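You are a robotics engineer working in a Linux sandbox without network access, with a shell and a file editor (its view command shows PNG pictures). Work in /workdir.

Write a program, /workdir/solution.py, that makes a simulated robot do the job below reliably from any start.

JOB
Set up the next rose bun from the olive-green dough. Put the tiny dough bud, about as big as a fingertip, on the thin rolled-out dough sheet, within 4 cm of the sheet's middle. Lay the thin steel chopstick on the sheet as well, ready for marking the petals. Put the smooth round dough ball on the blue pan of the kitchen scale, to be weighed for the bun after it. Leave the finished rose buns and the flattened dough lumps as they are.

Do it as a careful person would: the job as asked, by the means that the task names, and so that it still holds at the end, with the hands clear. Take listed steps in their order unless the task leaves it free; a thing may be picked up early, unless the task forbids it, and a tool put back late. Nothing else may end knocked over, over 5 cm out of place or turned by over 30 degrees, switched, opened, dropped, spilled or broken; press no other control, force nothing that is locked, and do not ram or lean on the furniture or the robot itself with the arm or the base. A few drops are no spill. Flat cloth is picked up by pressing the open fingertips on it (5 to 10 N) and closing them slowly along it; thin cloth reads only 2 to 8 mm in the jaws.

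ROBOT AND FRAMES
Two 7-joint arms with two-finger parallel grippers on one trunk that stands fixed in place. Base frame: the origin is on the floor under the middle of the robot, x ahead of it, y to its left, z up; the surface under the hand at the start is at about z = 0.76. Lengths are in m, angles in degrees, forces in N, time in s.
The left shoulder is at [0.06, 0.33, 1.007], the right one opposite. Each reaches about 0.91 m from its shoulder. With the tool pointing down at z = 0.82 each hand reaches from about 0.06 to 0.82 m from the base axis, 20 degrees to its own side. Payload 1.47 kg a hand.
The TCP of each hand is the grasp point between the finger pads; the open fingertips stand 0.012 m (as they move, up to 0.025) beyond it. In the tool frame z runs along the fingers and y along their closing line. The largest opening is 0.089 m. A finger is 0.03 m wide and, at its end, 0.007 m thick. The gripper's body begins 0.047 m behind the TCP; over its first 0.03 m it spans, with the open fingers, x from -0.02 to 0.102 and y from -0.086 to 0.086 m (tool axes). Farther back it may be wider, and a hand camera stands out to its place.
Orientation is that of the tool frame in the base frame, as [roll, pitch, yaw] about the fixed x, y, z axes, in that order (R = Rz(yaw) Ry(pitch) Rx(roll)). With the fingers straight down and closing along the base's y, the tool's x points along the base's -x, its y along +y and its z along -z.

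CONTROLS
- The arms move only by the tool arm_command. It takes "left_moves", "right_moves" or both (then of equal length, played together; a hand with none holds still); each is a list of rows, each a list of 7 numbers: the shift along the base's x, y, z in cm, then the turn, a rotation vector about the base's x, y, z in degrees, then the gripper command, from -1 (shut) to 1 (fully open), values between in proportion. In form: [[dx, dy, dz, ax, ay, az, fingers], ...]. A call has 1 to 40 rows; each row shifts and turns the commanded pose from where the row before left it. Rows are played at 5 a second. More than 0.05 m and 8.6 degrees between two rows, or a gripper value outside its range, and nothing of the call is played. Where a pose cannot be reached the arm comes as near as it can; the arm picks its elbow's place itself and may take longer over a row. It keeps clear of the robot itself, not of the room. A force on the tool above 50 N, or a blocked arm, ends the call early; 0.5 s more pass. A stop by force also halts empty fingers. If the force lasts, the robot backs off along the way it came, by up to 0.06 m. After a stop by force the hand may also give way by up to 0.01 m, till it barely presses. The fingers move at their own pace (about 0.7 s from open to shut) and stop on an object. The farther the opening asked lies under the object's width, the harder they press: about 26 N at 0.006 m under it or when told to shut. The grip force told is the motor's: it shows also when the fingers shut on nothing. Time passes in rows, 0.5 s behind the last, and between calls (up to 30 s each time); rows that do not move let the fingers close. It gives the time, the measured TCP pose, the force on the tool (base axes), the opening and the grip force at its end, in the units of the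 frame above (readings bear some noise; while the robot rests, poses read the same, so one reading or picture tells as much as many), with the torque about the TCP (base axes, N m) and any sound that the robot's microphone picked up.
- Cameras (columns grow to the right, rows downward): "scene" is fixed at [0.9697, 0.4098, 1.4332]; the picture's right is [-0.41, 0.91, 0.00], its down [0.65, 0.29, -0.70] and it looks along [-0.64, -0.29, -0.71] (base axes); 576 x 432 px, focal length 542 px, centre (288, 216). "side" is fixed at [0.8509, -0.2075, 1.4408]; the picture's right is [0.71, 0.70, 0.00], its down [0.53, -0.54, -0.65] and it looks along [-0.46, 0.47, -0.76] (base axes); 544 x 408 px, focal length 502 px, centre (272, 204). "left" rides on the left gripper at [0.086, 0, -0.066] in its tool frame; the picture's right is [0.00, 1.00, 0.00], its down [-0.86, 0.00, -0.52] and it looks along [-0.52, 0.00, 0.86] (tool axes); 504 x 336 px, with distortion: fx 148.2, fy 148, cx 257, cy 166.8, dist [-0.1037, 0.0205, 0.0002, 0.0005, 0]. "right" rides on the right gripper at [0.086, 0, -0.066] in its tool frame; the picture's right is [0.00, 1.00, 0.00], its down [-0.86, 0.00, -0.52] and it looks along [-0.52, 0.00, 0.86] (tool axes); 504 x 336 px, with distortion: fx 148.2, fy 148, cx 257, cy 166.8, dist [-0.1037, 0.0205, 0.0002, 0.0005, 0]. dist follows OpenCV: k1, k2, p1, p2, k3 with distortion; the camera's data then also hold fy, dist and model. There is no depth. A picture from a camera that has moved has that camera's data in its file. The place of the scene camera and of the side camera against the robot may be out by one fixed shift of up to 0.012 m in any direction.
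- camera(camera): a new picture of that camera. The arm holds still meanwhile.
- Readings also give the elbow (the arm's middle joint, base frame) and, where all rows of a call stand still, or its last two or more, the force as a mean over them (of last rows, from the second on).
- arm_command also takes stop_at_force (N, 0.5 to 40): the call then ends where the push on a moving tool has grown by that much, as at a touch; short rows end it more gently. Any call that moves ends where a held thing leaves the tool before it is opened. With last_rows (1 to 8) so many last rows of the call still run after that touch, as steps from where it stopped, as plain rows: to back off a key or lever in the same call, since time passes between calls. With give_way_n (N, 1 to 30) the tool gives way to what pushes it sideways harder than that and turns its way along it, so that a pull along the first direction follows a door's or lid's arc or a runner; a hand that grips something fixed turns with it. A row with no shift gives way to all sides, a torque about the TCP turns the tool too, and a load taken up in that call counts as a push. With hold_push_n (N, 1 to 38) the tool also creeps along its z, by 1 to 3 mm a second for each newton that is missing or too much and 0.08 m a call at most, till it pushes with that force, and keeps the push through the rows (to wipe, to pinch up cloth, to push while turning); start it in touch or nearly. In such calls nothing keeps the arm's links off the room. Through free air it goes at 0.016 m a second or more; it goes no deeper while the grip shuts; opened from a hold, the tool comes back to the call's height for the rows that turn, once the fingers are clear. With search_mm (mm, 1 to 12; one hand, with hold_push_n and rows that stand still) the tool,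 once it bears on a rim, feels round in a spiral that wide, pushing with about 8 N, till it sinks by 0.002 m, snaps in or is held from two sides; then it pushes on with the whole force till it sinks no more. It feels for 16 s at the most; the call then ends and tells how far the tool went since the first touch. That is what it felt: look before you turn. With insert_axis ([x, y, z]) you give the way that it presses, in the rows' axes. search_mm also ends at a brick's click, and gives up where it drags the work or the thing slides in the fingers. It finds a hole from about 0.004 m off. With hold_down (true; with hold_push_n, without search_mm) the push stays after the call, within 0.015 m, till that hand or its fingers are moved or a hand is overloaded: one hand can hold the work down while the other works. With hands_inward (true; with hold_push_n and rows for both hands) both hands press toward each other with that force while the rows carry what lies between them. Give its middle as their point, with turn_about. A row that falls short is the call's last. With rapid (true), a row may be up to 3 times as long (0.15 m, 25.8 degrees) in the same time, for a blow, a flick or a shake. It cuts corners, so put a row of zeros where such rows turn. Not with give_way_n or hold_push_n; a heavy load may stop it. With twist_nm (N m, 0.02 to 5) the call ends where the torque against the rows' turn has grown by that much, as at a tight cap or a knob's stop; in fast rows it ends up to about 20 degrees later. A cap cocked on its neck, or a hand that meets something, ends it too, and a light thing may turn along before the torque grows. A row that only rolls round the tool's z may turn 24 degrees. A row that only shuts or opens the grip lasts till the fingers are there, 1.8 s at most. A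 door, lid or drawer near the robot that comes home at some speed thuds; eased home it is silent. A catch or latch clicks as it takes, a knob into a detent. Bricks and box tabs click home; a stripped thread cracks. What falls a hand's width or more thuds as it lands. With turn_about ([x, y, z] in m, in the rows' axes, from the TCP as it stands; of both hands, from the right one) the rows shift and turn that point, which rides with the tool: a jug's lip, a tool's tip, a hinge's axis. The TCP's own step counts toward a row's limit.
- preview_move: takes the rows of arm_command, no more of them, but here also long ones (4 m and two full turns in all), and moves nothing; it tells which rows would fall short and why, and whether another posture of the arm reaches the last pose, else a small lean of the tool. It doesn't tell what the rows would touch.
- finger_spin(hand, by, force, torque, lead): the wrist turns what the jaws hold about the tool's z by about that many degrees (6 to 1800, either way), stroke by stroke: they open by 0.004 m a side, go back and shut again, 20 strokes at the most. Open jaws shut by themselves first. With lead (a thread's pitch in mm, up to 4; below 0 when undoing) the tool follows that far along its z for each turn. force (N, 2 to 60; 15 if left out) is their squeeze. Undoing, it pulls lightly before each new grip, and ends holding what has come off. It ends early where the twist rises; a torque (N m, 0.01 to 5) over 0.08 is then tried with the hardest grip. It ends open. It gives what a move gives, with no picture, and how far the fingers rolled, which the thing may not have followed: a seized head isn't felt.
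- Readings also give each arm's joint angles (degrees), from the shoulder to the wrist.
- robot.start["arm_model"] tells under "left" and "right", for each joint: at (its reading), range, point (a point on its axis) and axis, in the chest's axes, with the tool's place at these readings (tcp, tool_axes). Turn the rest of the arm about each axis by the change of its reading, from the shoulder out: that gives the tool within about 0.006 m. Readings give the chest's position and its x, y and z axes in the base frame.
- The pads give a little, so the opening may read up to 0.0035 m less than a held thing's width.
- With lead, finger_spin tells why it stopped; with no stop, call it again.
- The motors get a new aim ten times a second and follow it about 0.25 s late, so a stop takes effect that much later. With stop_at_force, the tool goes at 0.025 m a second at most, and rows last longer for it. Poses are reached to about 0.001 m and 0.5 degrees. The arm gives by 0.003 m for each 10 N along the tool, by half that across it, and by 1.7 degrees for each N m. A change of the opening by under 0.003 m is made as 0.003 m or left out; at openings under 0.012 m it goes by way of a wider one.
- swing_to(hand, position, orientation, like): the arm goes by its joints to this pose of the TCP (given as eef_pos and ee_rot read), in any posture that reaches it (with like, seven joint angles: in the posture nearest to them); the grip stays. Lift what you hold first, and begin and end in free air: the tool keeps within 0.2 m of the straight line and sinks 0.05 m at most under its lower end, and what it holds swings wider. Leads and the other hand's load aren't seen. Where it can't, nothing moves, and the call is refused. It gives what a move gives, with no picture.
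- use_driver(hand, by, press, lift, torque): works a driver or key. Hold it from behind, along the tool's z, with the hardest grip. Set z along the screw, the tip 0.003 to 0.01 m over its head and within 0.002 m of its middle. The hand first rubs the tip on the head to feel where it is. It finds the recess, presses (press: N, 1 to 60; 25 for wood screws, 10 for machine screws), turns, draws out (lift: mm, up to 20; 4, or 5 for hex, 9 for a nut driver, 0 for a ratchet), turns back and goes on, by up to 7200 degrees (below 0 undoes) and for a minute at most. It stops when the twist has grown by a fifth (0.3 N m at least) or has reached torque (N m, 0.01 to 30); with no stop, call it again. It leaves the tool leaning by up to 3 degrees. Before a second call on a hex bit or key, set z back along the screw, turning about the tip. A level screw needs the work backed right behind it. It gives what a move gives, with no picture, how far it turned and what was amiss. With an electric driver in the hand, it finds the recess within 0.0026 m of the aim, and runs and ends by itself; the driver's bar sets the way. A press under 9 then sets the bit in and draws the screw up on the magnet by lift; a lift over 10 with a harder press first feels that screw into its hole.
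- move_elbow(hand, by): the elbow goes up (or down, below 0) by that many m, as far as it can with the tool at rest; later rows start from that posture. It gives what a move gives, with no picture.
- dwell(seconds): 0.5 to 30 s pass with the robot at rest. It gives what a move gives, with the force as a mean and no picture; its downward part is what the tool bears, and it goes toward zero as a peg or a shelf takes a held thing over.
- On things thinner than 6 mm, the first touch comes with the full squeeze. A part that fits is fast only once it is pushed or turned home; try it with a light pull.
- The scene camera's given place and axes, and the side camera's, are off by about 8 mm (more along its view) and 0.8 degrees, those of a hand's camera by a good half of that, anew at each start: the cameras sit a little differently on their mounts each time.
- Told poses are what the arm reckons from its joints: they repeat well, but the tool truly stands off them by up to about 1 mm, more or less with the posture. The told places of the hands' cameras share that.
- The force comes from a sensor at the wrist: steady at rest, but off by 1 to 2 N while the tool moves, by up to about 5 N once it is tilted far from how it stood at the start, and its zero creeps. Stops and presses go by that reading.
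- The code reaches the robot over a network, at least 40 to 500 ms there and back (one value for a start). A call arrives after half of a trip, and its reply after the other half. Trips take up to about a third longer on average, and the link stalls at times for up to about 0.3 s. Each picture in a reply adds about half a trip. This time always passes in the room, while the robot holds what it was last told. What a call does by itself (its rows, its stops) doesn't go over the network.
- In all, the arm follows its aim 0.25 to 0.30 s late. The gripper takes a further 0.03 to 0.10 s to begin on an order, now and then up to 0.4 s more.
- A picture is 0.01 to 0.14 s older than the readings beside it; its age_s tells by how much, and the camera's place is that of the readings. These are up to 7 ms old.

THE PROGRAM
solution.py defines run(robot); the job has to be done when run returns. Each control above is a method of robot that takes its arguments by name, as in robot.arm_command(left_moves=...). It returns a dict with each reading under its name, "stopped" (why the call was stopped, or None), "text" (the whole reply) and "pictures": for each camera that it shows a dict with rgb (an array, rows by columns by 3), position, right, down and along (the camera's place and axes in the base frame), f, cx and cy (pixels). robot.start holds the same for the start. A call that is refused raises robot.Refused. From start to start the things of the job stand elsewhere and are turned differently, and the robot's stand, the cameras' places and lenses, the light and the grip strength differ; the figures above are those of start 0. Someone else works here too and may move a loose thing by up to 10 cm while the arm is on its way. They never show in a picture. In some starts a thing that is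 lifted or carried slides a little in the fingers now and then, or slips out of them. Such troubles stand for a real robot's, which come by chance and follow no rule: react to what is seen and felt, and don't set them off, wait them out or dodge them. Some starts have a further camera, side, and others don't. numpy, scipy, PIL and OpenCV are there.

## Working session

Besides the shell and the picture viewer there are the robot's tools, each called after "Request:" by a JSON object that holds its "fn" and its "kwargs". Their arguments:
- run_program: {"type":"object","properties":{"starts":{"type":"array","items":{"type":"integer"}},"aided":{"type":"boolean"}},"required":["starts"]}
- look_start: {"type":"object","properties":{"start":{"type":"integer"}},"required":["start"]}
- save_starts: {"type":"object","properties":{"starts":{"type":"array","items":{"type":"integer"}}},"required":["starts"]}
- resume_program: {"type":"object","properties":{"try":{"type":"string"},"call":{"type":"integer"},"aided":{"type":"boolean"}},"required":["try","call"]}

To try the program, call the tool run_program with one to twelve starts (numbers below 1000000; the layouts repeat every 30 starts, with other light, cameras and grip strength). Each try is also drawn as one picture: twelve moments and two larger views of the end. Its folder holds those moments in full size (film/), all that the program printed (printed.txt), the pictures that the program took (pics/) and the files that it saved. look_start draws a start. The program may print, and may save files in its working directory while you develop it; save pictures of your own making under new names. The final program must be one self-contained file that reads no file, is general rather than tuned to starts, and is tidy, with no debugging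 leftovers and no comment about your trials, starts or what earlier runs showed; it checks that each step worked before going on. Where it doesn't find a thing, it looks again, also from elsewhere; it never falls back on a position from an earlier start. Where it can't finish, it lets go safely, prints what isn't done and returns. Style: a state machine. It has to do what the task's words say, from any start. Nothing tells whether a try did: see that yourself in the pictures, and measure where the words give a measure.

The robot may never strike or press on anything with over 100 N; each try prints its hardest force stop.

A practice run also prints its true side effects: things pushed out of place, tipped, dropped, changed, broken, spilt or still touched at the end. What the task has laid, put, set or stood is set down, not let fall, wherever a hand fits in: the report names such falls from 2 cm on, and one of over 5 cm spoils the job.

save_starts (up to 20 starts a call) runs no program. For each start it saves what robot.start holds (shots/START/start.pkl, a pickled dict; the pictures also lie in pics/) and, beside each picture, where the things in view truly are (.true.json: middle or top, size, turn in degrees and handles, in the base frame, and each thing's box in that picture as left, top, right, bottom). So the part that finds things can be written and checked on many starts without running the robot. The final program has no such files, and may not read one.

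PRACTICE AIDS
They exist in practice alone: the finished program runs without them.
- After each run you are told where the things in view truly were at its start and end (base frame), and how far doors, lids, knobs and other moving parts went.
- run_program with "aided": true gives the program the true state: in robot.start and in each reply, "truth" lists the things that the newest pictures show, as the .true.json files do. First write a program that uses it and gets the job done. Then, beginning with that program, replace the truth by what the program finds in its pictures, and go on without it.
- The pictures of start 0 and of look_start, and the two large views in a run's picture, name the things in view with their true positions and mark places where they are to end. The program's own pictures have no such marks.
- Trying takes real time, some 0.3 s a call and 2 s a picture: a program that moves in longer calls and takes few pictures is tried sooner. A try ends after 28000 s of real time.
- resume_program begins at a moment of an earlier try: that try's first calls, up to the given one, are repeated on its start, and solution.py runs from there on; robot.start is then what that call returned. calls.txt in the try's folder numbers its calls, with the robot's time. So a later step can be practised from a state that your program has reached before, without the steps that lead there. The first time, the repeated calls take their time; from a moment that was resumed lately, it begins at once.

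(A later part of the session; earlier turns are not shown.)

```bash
            edges += [(start + (end - start) * f, outward) for f in np.linspace(0.2, 0.8, 5)]
    points, outward = map(np.array, zip(*edges))
    lit = np.minimum(view.colour.max(-1), 0.6)

    def contrast(shifts, reach):
        pixels = view.tool_pixels(points, shifts[..., None, :])
        outside, inside = (map_coordinates(lit, np.moveaxis((pixels + s * outward)[..., ::-1], -1, 0), order=1)
                           for s in (reach, -reach))
        return (outside - inside).mean(-1)

    steps = np.arange(-0.024, 0.0241, 0.0015)
    shifts = np.stack(np.meshgrid(steps, steps, steps), -1).reshape(-1, 3)
    best = shifts[contrast(shifts, 2.0).argmax()]
    simplex = best + np.vstack([np.zeros(3), 0.001 * np.eye(3)])
    best = minimize(lambda shift: -contrast(shift, 1.2), best, method="Nelder-Mead",
                    options={"initial_simplex": simplex, "xatol": 5e-5}).x
    return best if contrast(best, 2.5) > 0.25 else None


def whole_outlines(mask, seen):
    """The contours of a mask that no hidden part of the picture cuts off by much."""
    border = cv2.dilate((~seen).astype(np.uint8), disc(3))
    contours = cv2.findContours(mask.astype(np.uint8), cv2.RETR_EXTERNAL, cv2.CHAIN_APPROX_NONE)[0]
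    return [c for c in contours if border[c[:, 0, 1], c[:, 0, 0]].mean() < 0.04]


def find_sheet(view):
    """The wide, even stretch of dough."""
    grid = Grid(view.footing(), 0.4, 0.002)
    colour, seen = view.sample(grid.points(), SHEET_TOP)
    dough = (is_dough(colour) & seen).astype(np.uint8)
    solid = cv2.morphologyEx(cv2.morphologyEx(dough, cv2.MORPH_CLOSE, disc(3)), cv2.MORPH_OPEN, disc(2))
    core = cv2.morphologyEx(solid, cv2.MORPH_OPEN, disc(0.03 / grid.step))
    solid &= cv2.dilate(core, disc(0.02 / grid.step))
    shade = np.log(colour[..., 1] + 0.05)
    roughness = np.abs(blur(shade, 1) - blur(shade, 3))
    found = []
    for contour in whole_outlines(solid, seen):
        if SHEET_AREA[0] < cv2.contourArea(contour) * grid.step ** 2 < SHEET_AREA[1]:
            patch = grid.patch(contour)
            inside = cv2.erode(grid.fill(patch.outline), disc(4)) > 0
            found.append((np.median(roughness[inside]), patch))
    roughness, patch = min(found, key=lambda item: item[0], default=(1.0, None))
    return patch if roughness < 0.02 else None


def find_scale(view):
    """The scale, by its blue, rounded square pan; the hull bridges glare and whatever lies on it."""
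    grid = Grid(view.footing(), 0.4, 0.0015)
    colour, seen = view.sample(grid.points(), PAN_TOP)
    blue = cv2.morphologyEx((is_blue(colour) & seen).astype(np.uint8), cv2.MORPH_OPEN, disc(2))
    blue = cv2.morphologyEx(blue, cv2.MORPH_CLOSE, disc(4))
    found = []
    for contour in whole_outlines(blue, seen):
        hull = cv2.convexHull(contour)
        sides = np.array(cv2.minAreaRect(hull)[1]) * grid.step
        if PAN_SIDES[0] < sides.min() and sides.max() < PAN_SIDES[1]:
            found.append((cv2.contourArea(hull) * grid.step ** 2 / sides.prod(), grid.patch(hull)))
    fullness, pan = max(found, key=lambda item: item[0], default=(0.0, None))
    return Scale(pan, scale_footprint(view, pan)) if fullness > 0.8 else None


def scale_footprint(view, pan):
    """The scale's outline: the pan's rectangle, drawn out on the side of the dark key panel."""
    middle, sides, angle = cv2.minAreaRect((pan.outline * 1000).astype(np.float32))
    middle, half = np.array(middle) / 1000, np.array(sides) / 2000 + 0.004
    axes = heading(np.array([angle, angle + 90]))
    darkness = {}
    for k in (0, 1):
        for sign in (-1, 1):
            out, across = np.meshgrid(half[k] + np.linspace(0.008, 0.036, 8), np.linspace(-0.055, 0.055, 24))
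            strip = middle + sign * out[..., None] * axes[k] + across[..., None] * axes[1 - k]
            colour, seen = view.sample(strip, PANEL_TOP)
            dark = ((colour.max(-1) < 0.33) & seen).mean()
            darkness[k, sign] = dark * (colour.max(-1) > 0.7).any()
    k, sign = max(darkness, key=darkness.get)
    middle = middle + sign * axes[k] * PANEL_DEPTH / 2
    half[k] += PANEL_DEPTH / 2
    corner = 0.02
    spokes = heading(np.arange(5, 360, 10))
    return middle + (np.sign(spokes) * (half - corner) + corner * spokes) @ axes


def find_round(view, thing, around, radius, surface, sheet):
    """The bud or the ball: dough inside the outline that it would show, and an edge all round it."""
    z = surface + thing.half_height
    grid = Grid(around, radius + 2 * thing.radius, 0.001)
    colour, seen = view.sample(grid.points(), z)
    colour = blur(colour, 0.7)
    dough = is_dough(colour) & seen
    depth = cv2.distanceTransform(dough.astype(np.uint8), cv2.DIST_L2, 5) * grid.step
    cells = np.argwhere(depth > 0.6 * thing.radius)
    if thing is BALL:
        cells = cells[(cells % 2 == 0).all(1)]
    places = grid.place(cells)
    places = places[np.linalg.norm(places - around, axis=1) < radius]
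    if not len(places):
        return None

    shade = np.log(colour[..., 1] + 0.05)
    spokes = heading(np.arange(0, 360, 15))
    margin = 0.003 if thing is BALL else 0.002

    def rim(places, beyond):
        """The outline seen from the camera: a circle, drawn out along the line of sight."""
        slope = (places - view.eye[:2]) / (view.eye[2] - z)
        tangent = np.linalg.norm(slope, axis=1, keepdims=True) + 1e-6
        stretch = np.hypot(thing.radius, thing.half_height * tangent) - thing.radius
        away = (slope / tangent)[:, None]
        along = (spokes * away).sum(-1, keepdims=True)
        return places[:, None] + spokes * (thing.radius + beyond) + stretch[:, None] * along * away

    def edge_score(places):
        inner, outer = rim(places, -margin), rim(places, margin)
        step = np.abs(grid.read(shade, outer) - grid.read(shade, inner))
        step += np.abs(grid.read(colour[..., 2], outer) - grid.read(colour[..., 2], inner))
        step = np.sort(step * grid.read(seen, outer) * grid.read(dough, inner), axis=1)
        evidence = step / (step + 0.1)
        return (evidence.mean(1) + evidence[:, 2:len(spokes) // 2].mean(1)) / 2

    score = edge_score(places)
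    if thing is BALL:
        texture = np.abs(blur(shade, 1.2) - (blur(shade, 3) * 2 - blur(shade, 4.1)))
        texture = cv2.filter2D(texture, -1, disc(13) / disc(13).sum())
        score *= np.clip(2 - grid.read(texture, places) / 0.012, 0, 1)
        needed = 0.7
    else:
        parallax = (view.eye[2] - z) / (view.eye[2] - SHEET_TOP)
        on_sheet = cv2.dilate(grid.fill(view.eye[:2] + (sheet.outline - view.eye[:2]) * parallax), disc(3)) > 0
        surroundings = rim(places, 0.005)
        score *= grid.read(dough & ~on_sheet, surroundings).mean(1) < 0.25
        needed = 0.35 + 0.6 * np.minimum(grid.read(~dough, surroundings).mean(1), 0.5)
    best = (score - needed).argmax()
    if (score - needed)[best] < 0:
        return None
    close_by = places[best] + Grid((0, 0), 0.003, 0.0005).points().reshape(-1, 2)
    weights = np.exp(edge_score(close_by) * 40)
    return Sighting(weights @ close_by / weights.sum(), surface, float(score[best]))


def ridge_strength(colour, cells_per_mm):
    """How much each cell looks like part of a thin line along the rows of the raster."""
    colour = cv2.blur(colour, (int(7 * cells_per_mm) | 1, 1))
    across = np.ones((int(9 * cells_per_mm) | 1, 1), np.uint8)
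    ridge = cv2.morphologyEx(colour, cv2.MORPH_CLOSE, across) - cv2.morphologyEx(colour, cv2.MORPH_OPEN, across)
    ridge = cv2.GaussianBlur(ridge.max(-1), (1, 0), 0, sigmaY=1.5 * cells_per_mm)
    return ridge ** 2 / (ridge ** 2 + 0.1 ** 2)


def stick_ground(view, xy, surface, scale):
    """Colours at the chopstick's height, and where they are seen; the scale's shiny rim is left out."""
    z = surface + STICK.radius
    colour, seen = view.sample(xy, z)
    rim = np.zeros_like(view.unhidden)
    corners = np.vstack([view.pixels(at_height(scale.footprint, h)) for h in (TABLE, PAN_TOP - 0.005)])
    cv2.fillConvexPoly(rim, cv2.convexHull(corners.astype(np.int32)), 1)
    inner = scale.pan.xy + 0.85 * (scale.pan.outline - scale.pan.xy)
    cv2.fillPoly(rim, [view.pixels(at_height(inner, PAN_TOP)).astype(np.int32)], 0)
    return colour, seen & (cv2.remap(rim, view.pixels(at_height(xy, z)), None, cv2.INTER_NEAREST) == 0)


def find_stick(view, around, radius, surface, scale, angles=range(0, 180, 3), needed=0.2):
    """The chopstick: a lone thin line of its length, on the table, the sheet or the pan."""
    grid = Grid(around, radius + 0.6 * STICK_LENGTH, 0.00125)
    per_mm, size = 0.001 / grid.step, (grid.size, grid.size)
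    middle = (grid.size // 2, grid.size // 2)
    colour, seen = stick_ground(view, grid.points(), surface, scale)
    flags = np.dstack([seen, is_bare(colour) | is_dough(colour) | is_blue(colour)]).astype(np.uint8)
    flank, length = int(round(9 * per_mm)), int(STICK_LENGTH / grid.step) | 1
    within = np.hypot(*(np.indices(size) - middle[0])) * grid.step < radius
    best = None
    for angle in angles:
        turn = cv2.getRotationMatrix2D(middle, 90 - angle, 1)
        ridge = ridge_strength(cv2.warpAffine(colour, turn, size), per_mm)
        seen, ground = cv2.split(cv2.warpAffine(flags, turn, size))
        beside = np.maximum(np.roll(ridge, flank, 0), np.roll(ridge, -flank, 0))
        ground = np.roll(ground, flank, 0) & np.roll(ground, -flank, 0)
        evidence = cv2.erode(seen, np.ones((5, 1), np.uint8)) * (ground * (ridge - 0.7 * beside) - 0.12)
        score = cv2.blur(evidence, (length, 1), borderType=cv2.BORDER_CONSTANT) * within
        row, column = np.unravel_index(score.argmax(), size)
        if best is None or score[row, column] > best.score:
            cell = cv2.invertAffineTransform(turn) @ [column, row, 1]
            best = Sighting(grid.place(cell[::-1]), surface, float(score[row, column]), float(angle))
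    return refine_stick(view, best, scale) if best.score > needed else None


def refine_stick(view, stick, scale):
    """Fit the line to the middle of the ridge, piece by piece along it."""
    step = 0.0005
    along, across = np.arange(-0.08, 0.08, step), np.arange(-0.014, 0.0141, step)
    core = np.abs(across) < 0.0065
    for _ in range(2):
        forward, sideways = heading(stick.angle), heading(stick.angle + 90)
        strip = stick.xy + along[None, :, None] * forward + across[:, None, None] * sideways
        colour, seen = stick_ground(view, strip, stick.surface, scale)
        ridge = ridge_strength(colour, 0.001 / step)[core] * seen[core].all(0)
        ridge = np.maximum(ridge - 0.5 * ridge.max(0), 0)
        weight = np.sqrt(ridge.sum(0))
        if (weight > 0).sum() < 40:
            break
        offset = across[core] @ ridge / (ridge.sum(0) + 1e-6)
        slope, shift = np.polyfit(along, offset, 1, w=weight)
        weight = weight / (1 + ((offset - shift - slope * along) / 0.001) ** 2)
        slope, shift = np.polyfit(along, offset, 1, w=weight)
        stick = replace(stick, xy=stick.xy + shift * sideways, angle=stick.angle + np.degrees(slope))
    return stick


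def dough_in_jaws(view, thing):
    """Whether dough, dark in the hand's shadow, shows between the fingers."""
    spread = np.linspace(-0.3, 0.3, 5) * thing.radius
    x, y = np.meshgrid(spread, spread)
    z = TIP_IN_TOOL[2] - 0.8 * thing.half_height
    r, g, b = np.moveaxis(view.colour_at(view.tool_pixels(at_height(np.dstack([x, y]), z))), -1, 0)
    return ((b < 0.7 * g) & (g < 1.15 * r) & (g > 0.03)).mean() > 0.3


def stands_over(view, thing, xy):
    """Whether the sheet, or for the ball the pan, shows all round a place."""
    rings = xy + np.array([0.02, 0.028, 0.036])[:, None, None] * heading(np.arange(0, 360, 8))
    colour, seen = view.sample(rings, PAN_TOP if thing is BALL else SHEET_TOP, max_slant=70.0)
    if thing is BALL:
        seen &= colour[..., 2] > 0.7 * colour[..., 1]
        fits = (colour[..., 2] > 1.15 * colour[..., 0]) | (colour.min(-1) > 1.15)
    else:
        fits = is_dough(colour)
    return (fits & seen).sum() >= 0.7 * seen.sum()


# ---------------------------------------------------------------- planning

class Clutter:
    """Where something stands on the table, as the latest picture of each place shows it."""

    def __init__(self):
        self.grid = Grid((0.55, 0.1), 0.42, 0.002)
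        self.points = self.grid.points()
        self.standing = np.zeros(self.points.shape[:2], bool)

    def update(self, view):
        """What stands at a place hides the table both at its foot and higher up."""
        (foot, foot_seen), (top, top_seen) = (view.sample(self.points, TABLE + h, 55.0) for h in (0.004, 0.016))
        seen = foot_seen & top_seen
        self.standing[seen] = (~is_bare(foot) & ~is_bare(top))[seen]

    def _covered_by(self, thing, sighting, margin):
        away = self.points - sighting.xy
        if thing is STICK:
            along = np.clip(away @ heading(sighting.angle), -STICK_LENGTH / 2, STICK_LENGTH / 2)
            away = away - along[..., None] * heading(sighting.angle)
        return np.linalg.norm(away, axis=-1) < thing.radius + margin

    def clearance(self, moved, sightings, sheet, scale):
        """A function that tells how far places lie from all but the moved thing (below zero: inside)."""
        taken = self.standing & (cv2.dilate(self.grid.fill(sheet.outline), disc(3)) == 0)
        taken &= ~self._covered_by(moved, sightings[moved], 0.002 if moved is STICK else 0.008)
        taken = cv2.morphologyEx(taken.astype(np.uint8), cv2.MORPH_OPEN, disc(2))
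        taken |= self.grid.fill(scale.footprint)
        for thing, sighting in sightings.items():
            if thing is not moved:
                taken |= self._covered_by(thing, sighting, 0.001)
        outside, inside = (cv2.distanceTransform(mask, cv2.DIST_L2, 5) for mask in (1 - taken, taken))
        field = (outside - inside) * self.grid.step
        return lambda places: self.grid.read(field, places)


def finger_prints(thing, grasp):
    """Points that cover the two fingers, open around a thing."""
    along = np.linspace(-FINGER_HALF_WIDTH, FINGER_HALF_WIDTH, 7)
    across = np.outer([-1, 1], thing.opening / 2 + np.linspace(0, FINGER_THICKNESS, 4))
    along, across = (part.reshape(-1, 1) for part in np.meshgrid(along, across))
    return grasp.xy + along * heading(grasp.yaw) + across * heading(grasp.yaw + 90)


def held_prints(thing, grasp):
    """Points along the middle of the thing in the hand."""
    half = STICK_LENGTH / 2 if thing is STICK else 0.0
    return grasp.xy + (grasp.offset + np.linspace(-half, half, 35))[:, None] * heading(grasp.yaw)


def crowding(clearances, wanted):
    return max(0.0, 1 - clearances.min() / wanted) ** 2


def plan_grasp(thing, sighting, clearance, sheet, missed):
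    """The grasp that leaves the fingers most room, within easy reach and unlike those that missed."""
    if thing is STICK:
        yaws = [sighting.angle % 180 - turn for turn in (0, 180)]
        offsets = np.arange(-0.06, 0.0601, 0.005)
    else:
        yaws, offsets = np.arange(-90.0, 91.0, 15.0), [0.0]

    def cost(grasp):
        prints = finger_prints(thing, grasp)
        lean = lean_to_reach(grasp.xy)
        uneven = np.mean([sheet.depth_of(point) > 0 for point in prints[::3]])
        alike = sum(np.exp(-(distance(grasp.xy, other.xy) / 0.025) ** 2 - (line_turn(other.yaw, grasp.yaw) / 30) ** 2)
                    for other in missed)
        return (4 * crowding(clearance(prints), 0.014) + 2 * uneven * (1 - uneven) + 0.7 * alike
                + 0.4 * (grasp.offset / 0.06) ** 2 + 0.001 * abs(grasp.yaw)
                + 0.03 * np.linalg.norm(lean) + 0.08 * abs(lean[:2] @ heading(grasp.yaw)))

    return min((Grasp(sighting.xy - offset * heading(yaw), yaw, offset)
                for yaw in yaws if YAW_RANGE[0] < yaw < YAW_RANGE[1] for offset in offsets), key=cost)


def plan_release(thing, grasp, clearance, sheet, scale):
    """The hand's pose for setting a thing down: near the middle of its goal, and clear of the rest."""
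    if thing is BALL:
        return Grasp(scale.pan.xy, grasp.yaw)
    middle = sheet.xy - (0.01 * heading(0) if thing is BUD else 0)
    spots = Grid(middle, 0.028 if thing is STICK else 0.016, 0.004).points().reshape(-1, 2)
    yaws = [yaw for yaw in grasp.yaw + np.arange(-90, 91, 15) if YAW_RANGE[0] < yaw < YAW_RANGE[1]]

    def cost(release):
        held = held_prints(thing, release)
        return ((distance(held.mean(0), middle) / 0.03) ** 2 + 0.002 * abs(release.yaw - grasp.yaw)
                + 8 * crowding(clearance(held) - thing.radius, 0.014)
                + 8 * crowding(clearance(finger_prints(thing, release)), 0.008))

    return min((Grasp(spot - grasp.offset * heading(yaw), yaw, grasp.offset)
                for yaw in yaws for spot in spots), key=cost)


def way_is_free(thing, start, end, clearance):
    """Whether hand and thing can go straight from one pose to another just above the table."""
    for part in np.linspace(0, 1, 40):
        pose = Grasp(start.xy + part * (end.xy - start.xy), start.yaw + part * (end.yaw - start.yaw), start.offset)
        if min(clearance(finger_prints(thing, pose)).min(), clearance(held_prints(thing, pose)).min() - thing.radius) < 0.004:
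            return False
    return True


# ---------------------------------------------------------------- the arm

class Arm:
    """The left arm. Each move starts from the measured pose, so errors don't add up."""

    def __init__(self, robot):
        self.robot = robot
        self.readings = robot.start
        self.fingers = 1.0
        self.camera_shift = np.zeros(3)

    @property
    def rotation(self):
        return Rotation.from_euler("xyz", self.readings["left_ee_rot"], degrees=True)

    @property
    def tip(self):
        return np.asarray(self.readings["left_eef_pos"]) + self.rotation.apply(TIP_IN_TOOL)

    @property
    def yaw(self):
        x, y, _ = self.rotation.apply([1.0, 0.0, 0.0])
        return float(np.degrees(np.arctan2(y, x)))

    @property
    def opening(self):
        return self.readings["left_opening"]

    def get_ready(self):
        """Take the right hand out of the way and the left arm to a posture with room to turn its wrist."""
        way = RIGHT_HAND_PARK - np.asarray(self.readings["right_eef_pos"])
        count = int(np.linalg.norm(way) / 0.03) + 1
        self.robot.arm_command(right_moves=[[*(100 * way / count), 0, 0, 0, 1]] * count)
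        self.readings = self.robot.swing_to(hand="left", position=list(READY_POSITION),
                                            orientation=[180, 0, 0], like=list(READY_POSTURE))

    def move(self, goal, yaw=None, lean=None, step=0.03, stop_at=None):
        """Take the tip straight to goal; tell whether it got there unstopped.

        Without lean, the hand turns about the vertical alone, so a level thing in it stays level.
        """
        start, start_yaw, rotation = self.tip, self.yaw, self.rotation
        start_lean = (rotation * pointing_down(start_yaw).inv()).as_rotvec(degrees=True)
        turn = 0.0 if yaw is None else yaw - start_yaw
        if lean is None:
            lean = Rotation.from_euler("z", turn, degrees=True).apply(start_lean)
        count = int(max(distance(start, goal) / step, np.hypot(turn, distance(start_lean, lean)) / 7.5)) + 1
        position, rows = start - rotation.apply(TIP_IN_TOOL), []
        for part in np.linspace(0, 1, count + 1)[1:]:
            leaning = Rotation.from_rotvec(start_lean + part * (lean - start_lean), degrees=True)
            next_rotation = leaning * pointing_down(start_yaw + part * turn)
            next_position = start + part * (goal - start) - next_rotation.apply(TIP_IN_TOOL)
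            rows.append([*(100 * (next_position - position)),
                         *(next_rotation * rotation.inv()).as_rotvec(degrees=True), self.fingers])
            position, rotation = next_position, next_rotation
        guard = {} if stop_at is None else {"stop_at_force": stop_at}
        self.readings = self.robot.arm_command(left_moves=rows + self._rest(2), **guard)
        return not self.readings["stopped"] and distance(self.tip, goal) < 0.005

    def move_to_height(self, z, step=0.01, stop_at=None):
        return self.move(at_height(self.tip[:2], z), step=step, stop_at=stop_at)

    def travel(self, xy, z, yaw=0.0):
        """Go to a place above the table, keeping over everything on the way."""
        near = distance(self.tip[:2], xy) < 0.02
        if not near and self.tip[2] < CLOSE_VIEW - 0.005:
            self.move_to_height(CLOSE_VIEW, step=0.02)
        if not near and z < CLOSE_VIEW:
            self.move(at_height(xy, CLOSE_VIEW), yaw, lean_to_reach(xy))
        return self.move(at_height(xy, z), yaw, lean_to_reach(xy))

    def set_opening(self, width, rows=2):
        self.fingers = float(np.clip(2 * width / FULL_OPENING - 1, -1, 1))
        self.readings = self.robot.arm_command(left_moves=self._rest(rows))

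    def _rest(self, rows):
        return [[0, 0, 0, 0, 0, 0, self.fingers]] * rows

    def look(self):
        return View(self.robot.camera(camera="left")["pictures"]["left"], self.camera_shift, self.opening)


# ---------------------------------------------------------------- the job

class State(Enum):
    PREPARE = auto()
    CALIBRATE = auto()
    SURVEY = auto()
    FIND = auto()
    AIM = auto()
    GRASP = auto()
    LIFT = auto()
    CARRY = auto()
    FIND_GOAL_AGAIN = auto()
    SET_DOWN = auto()
    PUT_BACK = auto()
    LET_GO = auto()
    WITHDRAW = auto()
    DONE = auto()


class Job:
    """The state machine: each state is the method of its name, and returns the next state."""

    def __init__(self, robot):
        self.robot = robot
        self.arm = Arm(robot)
        self.clutter = Clutter()
        self.sheet = self.scale = self.overview = None
        self.sightings = {}
        self.placed = set()
        self.given_up = {}
        self.attempts, self.grips = Counter(), Counter()
        self.missed = {thing: [] for thing in THINGS}
        self.thing = self.pick = self.release = None
        self.holding = self.goal_found_again = False
        self.tip_over_foot = 0.0

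    def run(self):
        state = State.PREPARE
        while state is not State.DONE:
            try:
                state = getattr(self, state.name.lower())()
            except self.robot.Refused as refusal:
                print(f"The robot refused a move: {refusal}")
                if state is State.WITHDRAW:
                    break
                state = State.PUT_BACK if self.holding and state is not State.PUT_BACK else State.WITHDRAW
        for thing in THINGS:
            if thing not in self.placed:
                why = self.given_up.get(thing, "the work had to stop")
                print(f"Not done: the {thing.name} was not seen on {thing.goal}; {why}.")

    # States

    def prepare(self):
        self.arm.get_ready()
        if self.find_sheet_and_scale():
            return State.CALIBRATE
        self.given_up = dict.fromkeys(THINGS, "the sheet or the scale was not found")
        return State.WITHDRAW

    def calibrate(self):
        """Measure how the camera sits on the hand, with the bright sheet behind the fingers."""
        for aside in ((0.08, 0.0), (0.11, -0.04), (0.05, 0.03), (0.14, 0.0)):
            self.arm.travel(self.sheet.xy + aside, CLOSE_VIEW)
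            shift = measure_camera_shift(self.arm.look())
            if shift is not None:
                self.arm.camera_shift = shift
                break
        return State.SURVEY

    def survey(self):
        """Look the work over, and take up the first thing that is not in its place."""
        self.find_sheet_and_scale()
        self.placed.clear()
        for thing in THINGS:
            sighting = self.detect(thing, self.overview)
            if sighting:
                self.sightings[thing] = sighting
                if self.in_place(thing):
                    self.placed.add(thing)
        return self.next_thing()

    def find(self):
        """Get a close look at the thing, searching from one lookout after another, and plan its grasp."""
        thing = self.thing
        self.arm.set_opening(thing.opening)
        found = thing in self.sightings and self.look_closely(self.sightings[thing].xy)
        for lookout in () if found else self.workplace() + NEAR_LOOKOUTS:
            sighting = self.detect(thing, self.look_from(lookout, OVERVIEW))
            found = sighting and self.look_closely(sighting.xy)
            if found:
                break
        if not found:
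            self.sightings.pop(thing, None)
            self.given_up[thing] = "it was not found"
            return State.SURVEY
        if self.in_place(thing):
            self.placed.add(thing)
            return self.next_thing()
        self.attempts[thing] += 1
        if self.attempts[thing] > MAX_ATTEMPTS:
            self.given_up[thing] = "it could not be taken there"
            return State.SURVEY
        self.pick = plan_grasp(thing, self.sightings[thing], self.clearance(), self.sheet, self.missed[thing])
        return State.AIM

    def aim(self):
        """Bring the open fingers right above the thing, and see that it still lies there."""
        thing = self.thing
        for _ in range(3):
            before, pick = self.sightings[thing], self.pick
            if not self.arm.travel(pick.xy, before.surface + AIM_ABOVE, pick.yaw):
                break
            view = self.arm.look()
            if thing is STICK:
                now = find_stick(view, before.xy, 0.02, before.surface, self.scale,
                                 before.angle + np.arange(-6, 7, 2), needed=0.1)
            else:
                now = find_round(view, thing, before.xy, 0.02, before.surface, self.sheet)
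            if now is None:
                return State.FIND
            if thing is STICK:
                yaw = pick.yaw + line_turn(pick.yaw, now.angle)
                now.xy = now.xy + heading(yaw) * ((before.xy - now.xy) @ heading(yaw))
                self.pick = Grasp(now.xy - pick.offset * heading(yaw), yaw, pick.offset)
            else:
                self.pick = Grasp(now.xy, pick.yaw)
            self.sightings[thing] = now
            if distance(self.pick.xy, pick.xy) < 0.006:
                return State.GRASP
        self.missed[thing].append(self.pick)
        return State.FIND

    def grasp(self):
        """Touch down on both sides of the thing and close on it."""
        arm, thing, pick = self.arm, self.thing, self.pick
        surface = self.sightings[thing].surface
        arm.move(at_height(pick.xy, surface + 0.045), pick.yaw, lean_to_reach(pick.xy))
        if arm.move(at_height(pick.xy, surface + 0.007), step=0.004, stop_at=3.5):
            arm.move(at_height(pick.xy, surface - 0.009), step=0.002, stop_at=2.5)
        self.missed[thing].append(pick)
        if arm.tip[2] > surface + 0.0045 + np.radians(np.linalg.norm(lean_to_reach(pick.xy))) * FINGER_HALF_WIDTH:
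            return State.LET_GO
        arm.move_to_height(arm.tip[2] + thing.tip_gap)
        on_sheet = self.sheet.depth_of(pick.xy) > 0
        self.tip_over_foot = arm.tip[2] - (SHEET_TOP if on_sheet else surface)
        if thing is STICK:
            arm.set_opening(thing.grip)
        else:
            grip = thing.grip - 0.003 * min(self.grips[thing], 1 if thing is BUD else 2)
            for width in (grip + 0.007, grip + 0.0035, grip):
                if arm.opening > grip + 0.0015:
                    arm.set_opening(width)
        self.grips[thing] += 1
        self.holding, self.goal_found_again = True, False
        return State.LIFT

    def lift(self):
        """Raise the thing no higher than its way needs, and see that it came along."""
        self.arm.move_to_height(self.sightings[self.thing].surface + self.tip_over_foot + LOW_CARRY)
        return State.CARRY if self.still_held(self.arm.look()) else State.LET_GO

    def carry(self):
        """Take the thing over its goal, and see that both are there."""
        arm, thing = self.arm, self.thing
        clearance = self.clearance()
        self.release = release = plan_release(thing, self.pick, clearance, self.sheet, self.scale)
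        here = Grasp(arm.tip[:2], arm.yaw, self.pick.offset)
        low = way_is_free(thing, here, release, clearance)
        height = TABLE + self.tip_over_foot + (LOW_CARRY if low else HIGH_CARRY)
        if arm.tip[2] < height - 0.005:
            arm.move_to_height(height)
        arrived = arm.move(at_height(release.xy, height), release.yaw, step=0.02, stop_at=4.0)
        view = arm.look()
        if not self.still_held(view):
            return State.LET_GO
        if self.goal_found_again:
            return State.SET_DOWN if arrived else State.PUT_BACK
        goal = self.scale.pan if thing is BALL else self.sheet
        return State.SET_DOWN if arrived and stands_over(view, thing, goal.xy) else State.FIND_GOAL_AGAIN

    def find_goal_again(self):
        self.goal_found_again = True
        return State.CARRY if self.find_sheet_and_scale() else State.PUT_BACK

    def set_down(self):
        thing, release = self.thing, self.release
        surface = PAN_TOP if thing is BALL else SHEET_TOP
        self.lower_and_open(surface)
        self.missed[thing].pop()
        self.sightings[thing] = Sighting(held_prints(thing, release).mean(0), surface, 0.0, release.yaw)
        return State.SURVEY

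    def put_back(self):
        """Set the thing down where it was taken from."""
        surface = self.sightings[self.thing].surface
        self.arm.travel(self.pick.xy, surface + HIGH_CARRY, self.pick.yaw)
        self.lower_and_open(surface)
        return State.SURVEY

    def let_go(self):
        """The grasp was blocked or the thing is lost: open before rising, so nothing falls far."""
        self.holding = False
        self.arm.set_opening(self.thing.opening, rows=4)
        return State.SURVEY

    def withdraw(self):
        self.arm.move_to_height(WIDE_VIEW, step=0.03)
        return State.DONE

    # What the states share

    def next_thing(self):
        left = [thing for thing in THINGS if thing not in self.placed and thing not in self.given_up]
        if not left:
            return State.WITHDRAW
        self.thing = left[0]
        return State.FIND

    def workplace(self):
        return (self.sheet.xy + self.scale.pan.xy) / 2

    def clearance(self):
        return self.clutter.clearance(self.thing, self.sightings, self.sheet, self.scale)

    def look_from(self, xy, z):
        self.arm.travel(xy, z)
        view = self.arm.look()
        if not self.holding:
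            self.clutter.update(view)
        return view

    def find_sheet_and_scale(self):
        """Measure both anew, from as many lookouts as that takes; tell whether both were seen."""
        lookouts = [(xy, WIDE_VIEW) for xy in WIDE_LOOKOUTS]
        if self.sheet and self.scale:
            lookouts[:0] = [(xy, OVERVIEW) for xy in (self.workplace() + NEAR_LOOKOUTS[0],
                                                      self.sheet.xy - (0.03, 0), self.scale.pan.xy - (0.03, 0))]
        sheet = scale = None
        for number, (xy, z) in enumerate(lookouts):
            view = self.look_from(xy, z)
            if number == 0:
                self.overview = view
            sheet, scale = sheet or find_sheet(view), scale or find_scale(view)
            if sheet and scale:
                break
        self.sheet, self.scale = sheet or self.sheet, scale or self.scale
        return bool(sheet and scale)

    def detect(self, thing, view, around=None, radius=0.24):
        """The best sighting of a thing in a picture, on the table or on the pan."""
        around = view.footing() if around is None else around
        pan = self.scale.pan
        levels = [(around, radius, TABLE)]
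        if pan.depth_of(around) > -radius:
            levels.append((pan.xy, 0.07, PAN_TOP))
        found = [find_stick(view, *level, self.scale) if thing is STICK else find_round(view, thing, *level, self.sheet)
                 for level in levels]
        found = [s for s in found if s and (s.surface == PAN_TOP) == (pan.depth_of(s.xy) > 0)]
        return max(found, key=lambda sighting: sighting.score, default=None)

    def look_closely(self, xy):
        """Look down on a place, and follow the thing if it lies beside it; tell whether it was seen."""
        for _ in range(3):
            view = self.look_from(xy - (0.045, 0), OVERVIEW if self.scale.pan.depth_of(xy) > 0 else CLOSE_VIEW)
            sighting = self.detect(self.thing, view, xy, 0.13)
            if sighting is None:
                return False
            self.sightings[self.thing] = sighting
            if distance(sighting.xy, xy) < 0.025:
                return True
            xy = sighting.xy
        return False

    def in_place(self, thing):
        sighting = self.sightings[thing]
        if thing is BALL:
            return sighting.surface == PAN_TOP and self.scale.pan.depth_of(sighting.xy) > 0.035
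        if thing is BUD:
            return distance(sighting.xy, self.sheet.xy) < BUD_LIMIT
        on_bud = BUD in self.sightings and abs(
            (self.sightings[BUD].xy - sighting.xy) @ heading(sighting.angle + 90)) < 0.004
        return distance(sighting.xy, self.sheet.xy) < 0.04 and not (on_bud and BUD in self.placed)

    def still_held(self, view):
        if self.thing is STICK:
            return 0.002 < self.arm.opening < 0.01
        return dough_in_jaws(view, self.thing)

    def lower_and_open(self, surface):
        """Bring the thing's foot onto a surface, ease the fingers off it and draw them away."""
        arm = self.arm
        height = surface + self.tip_over_foot + 0.0005
        for force in (2.0, 3.0, 4.0):
            arm.move_to_height(height, step=0.003, stop_at=force)
            if arm.tip[2] < height + 0.004:
                break
        self.holding = False
        arm.set_opening(arm.opening + 0.0045, rows=4)
        arm.set_opening(self.thing.opening, rows=4)
        arm.move_to_height(surface + AIM_ABOVE)


def run(robot):
    Job(robot).run()
E
cat > dev/wrap.py <<'E'


# ======== development logging (not part of the final program)
import pickle as _pk, time as _tm
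_NAMES=('dough bud','dough ball','steel chopstick','dough sheet',"scale's pan")
class _Log:
    def __init__(s,r):
        s.r=r; s.start=r.start; s.Refused=r.Refused; s.txt=open('trace.txt','w'); s.log=[]; s.truth={}; s.last=r.start; s.state=''; s.job=None; s.states=[]; s.upd(r.start)
    def p(s,*a): print(*a,file=s.txt,flush=True)
    def upd(s,o):
        if 'left_eef_pos' in o: s.last=o
        tr=o.get('truth')
        if tr:
            if isinstance(tr,dict): tr=tr.get('things',tr)
            for t in tr:
                n=t['name']
                if n in _NAMES:
                    k='top' if 'pan' in n else 'centre'
                    if n in s.truth and np.linalg.norm(np.subtract(t[k],s.truth[n][k]))>0.004: s.p('      TRUTH',n,s.truth[n][k],'->',t[k],t.get('yaw'))
                    s.truth[n]=t
        return o
    def say(s,a,o):
        ex=[l for l in o['text'].split('\n') if not l.startswith(('t:','left_','right_','chest','truth')) and 'allow a turn' not in l]
        s.p('   ',a,'| t',o['t'],o['left_eef_pos'],o['left_ee_rot'],'F',o['left_contact_force'],'w',o['left_opening'],'g',o['left_grip_force'],'j7',round(o['left_joint angles'][6]),(o['stopped'] or '')[:100],str(ex)[:200] if ex and not o['stopped'] else '')
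    def arm_command(s,**k):
        o=s.upd(s.r.arm_command(**k)); r=np.array(k.get('left_moves') or k['right_moves'])
        s.say('rows %d %s w%.4f'%(len(r),np.round(r[:,:6].sum(0),1).tolist(),(r[-1,6]+1)/2*FULL_OPENING),o); return o
    def swing_to(s,**k):
        o=s.upd(s.r.swing_to(**k)); s.say('swing',o); return o
    def dwell(s,**k):
        o=s.upd(s.r.dwell(**k)); s.say('dwell',o); return o
    def camera(s,camera):
        o=s.upd(s.r.camera(camera=camera)); j=s.job
        tag='%d_%s_%s'%(len(s.log),s.state,j.thing.name.split()[-1] if j.thing else ''); s.p('    pic',tag)
        s.log.append(dict(tag=tag,cam=camera,pic=o['pictures'][camera],state={k:v for k,v in s.last.items() if k not in('pictures','truth')},truth=dict(s.truth),shift=j.arm.camera_shift.copy(),holding=j.holding))
        return o
def _f(x):
    if isinstance(x,Sighting): return 'xy %s z%.3f s%.2f a%.1f'%(np.round(x.xy,4).tolist(),x.surface,x.score,x.angle)
    if isinstance(x,Grasp): return 'xy %s yaw%.1f off%.3f'%(np.round(x.xy,4).tolist(),x.yaw,x.offset)
    if isinstance(x,Patch): return str(np.round(x.xy,4).tolist())
    if isinstance(x,Scale): return _f(x.pan)
    if isinstance(x,np.ndarray): return str(np.round(x,4).tolist())
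    return str(x)
def run(robot):
    L=_Log(robot); job=Job(L); L.job=job; G=globals(); keep={}
    def spy(n):
        f=keep[n]=G[n]
        def g(*a,**k):
            r=f(*a,**k); L.p('     ',n,*[t.name for t in a if isinstance(t,Thing)],'->',_f(r)); return r
        G[n]=g
    for n in('find_sheet','find_scale','find_round','find_stick','measure_camera_shift','plan_grasp','plan_release','way_is_free','dough_in_jaws','stands_over'): spy(n)
    def hook(st):
        f=getattr(job,st.name.lower())
        def g():
            L.state=st.name; L.p(st.name,job.thing.name if job.thing else ''); L.states.append(st.name[:2] if st.name in('PREPARE','CALIBRATE','SURVEY','AIM','GRASP','LIFT','CARRY','SET_DOWN','WITHDRAW') else st.name+(':'+job.thing.name.split()[-1] if st.name!='FIND' else '')); return f()
        setattr(job,st.name.lower(),g)
    for st in State:
        if st is not State.DONE: hook(st)
    try:
        job.run()
        L.state='END'; L.camera('scene')
    finally:
        G.update(keep); _pk.dump(L.log,open('log.pkl','wb')); L.p('STATES',' '.join(L.states)); L.txt.close()
E
cat > dev/build.sh <<'E'
cd /workdir && cat dev/main.py dev/wrap.py > solution.py && python -c "import solution" && rm -rf __pycache__
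E
sh dev/build.sh; wc -l dev/main.py
```

```text
1019 dev/main.py
```

Request:
{"fn": "run_program", "kwargs": {"starts": [20,12], "aided": true}}

```text
start 20: the program ran to its end; ended at 158 s after 81 calls; force stops 0; side effects: none; picture: runs/007_start20/film.png
truly, at the start (base frame, m): dough bud middle [0.39, 0.08, 0.765]; dough sheet middle [0.481, 0.178, 0.761], its own corners [[0.432, 0.229, 0.761], [0.444, 0.119, 0.761], [0.549, 0.152, 0.761], [0.517, 0.241, 0.761]], 100% lying open; steel chopstick middle [0.593, -0.01, 0.763], turned 90.0 degrees; dough ball middle [0.59, 0.1, 0.774]; scale's pan top [0.497, -0.033, 0.795], turned -89.0 degrees; kitchen scale middle [0.47, -0.037, 0.777], turned -90.0 degrees; scale's ON key middle [0.409, -0.086, 0.781], slid to -0.0 (shut 0.0, open 0.002); scale's TARE key middle [0.407, -0.061, 0.781], slid to -0.0 (shut 0.0, open 0.002); dough crumb middle [0.627, -0.114, 0.762], turned -90.0 degrees; fresh rose bun middle [0.465, 0.352, 0.77]; paper liner middle [0.747, -0.097, 0.764], its own corners [[0.71, -0.06, 0.764], [0.711, -0.134, 0.764], [0.783, -0.133, 0.764], [0.783, -0.061, 0.764]], 100% lying open; paper liner middle [0.461, 0.356, 0.76], its own corners [[0.432, 0.385, 0.76], [0.432, 0.327, 0.76], [0.49, 0.328, 0.76], [0.491, 0.386, 0.76]], 100% lying open; paper liner middle [0.749, -0.1, 0.764], its own corners [[0.71, -0.061, 0.764], [0.709, -0.141, 0.764], [0.788, -0.14, 0.764], [0.788, -0.061, 0.764]], 100% lying open; jar lid middle [0.752, -0.1, 0.775], turned -90.0 degrees; paper liner middle [0.755, -0.1, 0.765], its own corners [[0.726, -0.071, 0.765], [0.726, -0.129, 0.765], [0.785, -0.13, 0.765], [0.785, -0.071, 0.765]], 100% lying open; paper liner middle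 [0.761, -0.102, 0.765], its own corners [[0.732, -0.074, 0.765], [0.732, -0.131, 0.765], [0.79, -0.131, 0.765], [0.791, -0.073, 0.765]], 100% lying open
truly, at the end (base frame, m): dough bud middle [0.468, 0.18, 0.768]; dough sheet middle [0.481, 0.178, 0.761], its own corners [[0.432, 0.229, 0.761], [0.444, 0.119, 0.761], [0.549, 0.152, 0.761], [0.517, 0.241, 0.761]], 100% lying open; steel chopstick middle [0.488, 0.183, 0.765], turned 90.0 degrees; dough ball middle [0.494, -0.034, 0.809]; scale's pan top [0.497, -0.033, 0.795], turned -89.0 degrees; kitchen scale middle [0.47, -0.037, 0.777], turned -90.0 degrees; scale's TARE key middle [0.407, -0.061, 0.781], slid to -0.0 (shut 0.0, open 0.002); scale's ON key middle [0.409, -0.086, 0.781], slid to -0.0 (shut 0.0, open 0.002); fresh rose bun middle [0.623, 0.187, 0.772]; paper liner middle [0.623, 0.19, 0.76], its own corners [[0.593, 0.22, 0.76], [0.594, 0.161, 0.76], [0.652, 0.161, 0.76], [0.652, 0.219, 0.76]], 100% lying open; fresh rose bun middle [0.635, 0.273, 0.773]; fresh rose bun middle [0.465, 0.352, 0.77]; paper liner middle [0.631, 0.271, 0.76], its own corners [[0.601, 0.301, 0.76], [0.602, 0.242, 0.76], [0.66, 0.242, 0.76], [0.659, 0.3, 0.76]], 100% lying open; fresh rose bun middle [0.54, 0.348, 0.771]; paper liner middle [0.461, 0.356, 0.76], its own corners [[0.432, 0.385, 0.76], [0.432, 0.327, 0.76], [0.49, 0.328, 0.76], [0.491, 0.386, 0.76]], 100% lying open; paper liner middle [0.543, 0.347, 0.76], its own corners [[0.513, 0.376, 0.76], [0.515, 0.318, 0.76], [0.572, 0.318, 0.761], [0.571, 0.375, 0.76]], 100% lying open
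truly, parts that move: scale's ON key slides from 0 (shut) to 2 (open) mm: -0 at the start, -0 to -0 on the way, -0 at the end; scale's TARE key slides from 0 (shut) to 2 (open) mm: -0 at the start, -0 to -0 on the way, -0 at the end

start 12: the program ran to its end; ended at 166 s after 85 calls; force stops 0; side effects: none; picture: runs/007_start12/film.png
truly, at the start (base frame, m): dough bud middle [0.44, 0.08, 0.765]; dough sheet middle [0.531, 0.178, 0.761], its own corners [[0.482, 0.229, 0.761], [0.494, 0.119, 0.761], [0.599, 0.152, 0.761], [0.567, 0.241, 0.761]], 100% lying open; steel chopstick middle [0.7, 0.017, 0.763], turned -97.0 degrees; dough ball middle [0.64, 0.1, 0.774]; scale's pan top [0.547, -0.033, 0.795], turned -89.0 degrees; scale's TARE key middle [0.457, -0.061, 0.781], slid to -0.0 (shut 0.0, open 0.002); scale's ON key middle [0.459, -0.086, 0.781], slid to -0.0 (shut 0.0, open 0.002); kitchen scale middle [0.52, -0.037, 0.777], turned -90.0 degrees; fresh rose bun middle [0.515, 0.352, 0.77]; paper liner middle [0.511, 0.356, 0.76], its own corners [[0.482, 0.385, 0.76], [0.482, 0.327, 0.76], [0.54, 0.328, 0.76], [0.541, 0.386, 0.76]], 100% lying open; fresh rose bun middle [0.495, 0.424, 0.771]; paper liner middle [0.498, 0.422, 0.76], its own corners [[0.468, 0.452, 0.76], [0.469, 0.394, 0.76], [0.527, 0.393, 0.76], [0.526, 0.451, 0.76]], 100% lying open; fresh rose bun middle [0.59, 0.348, 0.771]; fresh rose bun middle [0.576, 0.422, 0.771]; paper liner middle [0.593, 0.347, 0.76], its own corners [[0.563, 0.376, 0.76], [0.565, 0.318, 0.76], [0.622, 0.318, 0.761], [0.621, 0.375, 0.76]], 100% lying open; paper liner middle [0.575, 0.418, 0.76], its own corners [[0.547, 0.447, 0.76], [0.545, 0.388, 0.76], [0.604, 0.389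, 0.76], [0.604, 0.447, 0.76]], 100% lying open
truly, at the end (base frame, m): dough bud middle [0.511, 0.192, 0.769]; dough sheet middle [0.529, 0.18, 0.761], its own corners [[0.48, 0.229, 0.761], [0.494, 0.119, 0.761], [0.598, 0.153, 0.761], [0.562, 0.244, 0.761]], 100% lying open; steel chopstick middle [0.531, 0.178, 0.765], turned -123.0 degrees; dough ball middle [0.546, -0.033, 0.809]; scale's pan top [0.547, -0.033, 0.795], turned -89.0 degrees; kitchen scale middle [0.52, -0.037, 0.777], turned -90.0 degrees; scale's TARE key middle [0.457, -0.061, 0.781], slid to -0.0 (shut 0.0, open 0.002); scale's ON key middle [0.459, -0.086, 0.781], slid to -0.0 (shut 0.0, open 0.002); fresh rose bun middle [0.673, 0.187, 0.772]; paper liner middle [0.673, 0.19, 0.76], its own corners [[0.643, 0.22, 0.76], [0.644, 0.161, 0.76], [0.702, 0.161, 0.76], [0.702, 0.219, 0.76]], 100% lying open; fresh rose bun middle [0.685, 0.273, 0.773]; fresh rose bun middle [0.515, 0.352, 0.77]; paper liner middle [0.681, 0.271, 0.76], its own corners [[0.651, 0.301, 0.76], [0.652, 0.242, 0.76], [0.71, 0.242, 0.76], [0.709, 0.3, 0.76]], 100% lying open; fresh rose bun middle [0.59, 0.348, 0.771]; paper liner middle [0.511, 0.356, 0.76], its own corners [[0.482, 0.385, 0.76], [0.482, 0.327, 0.76], [0.54, 0.328, 0.76], [0.541, 0.386, 0.76]], 100% lying open; dough piece middle [0.779, 0.117, 0.768]
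truly, parts that move: scale's TARE key slides from 0 (shut) to 2 (open) mm: -0 at the start, -0 to -0 on the way, -0 at the end; scale's ON key slides from 0 (shut) to 2 (open) mm: -0 at the start, -0 to -0 on the way, -0 at the end
```

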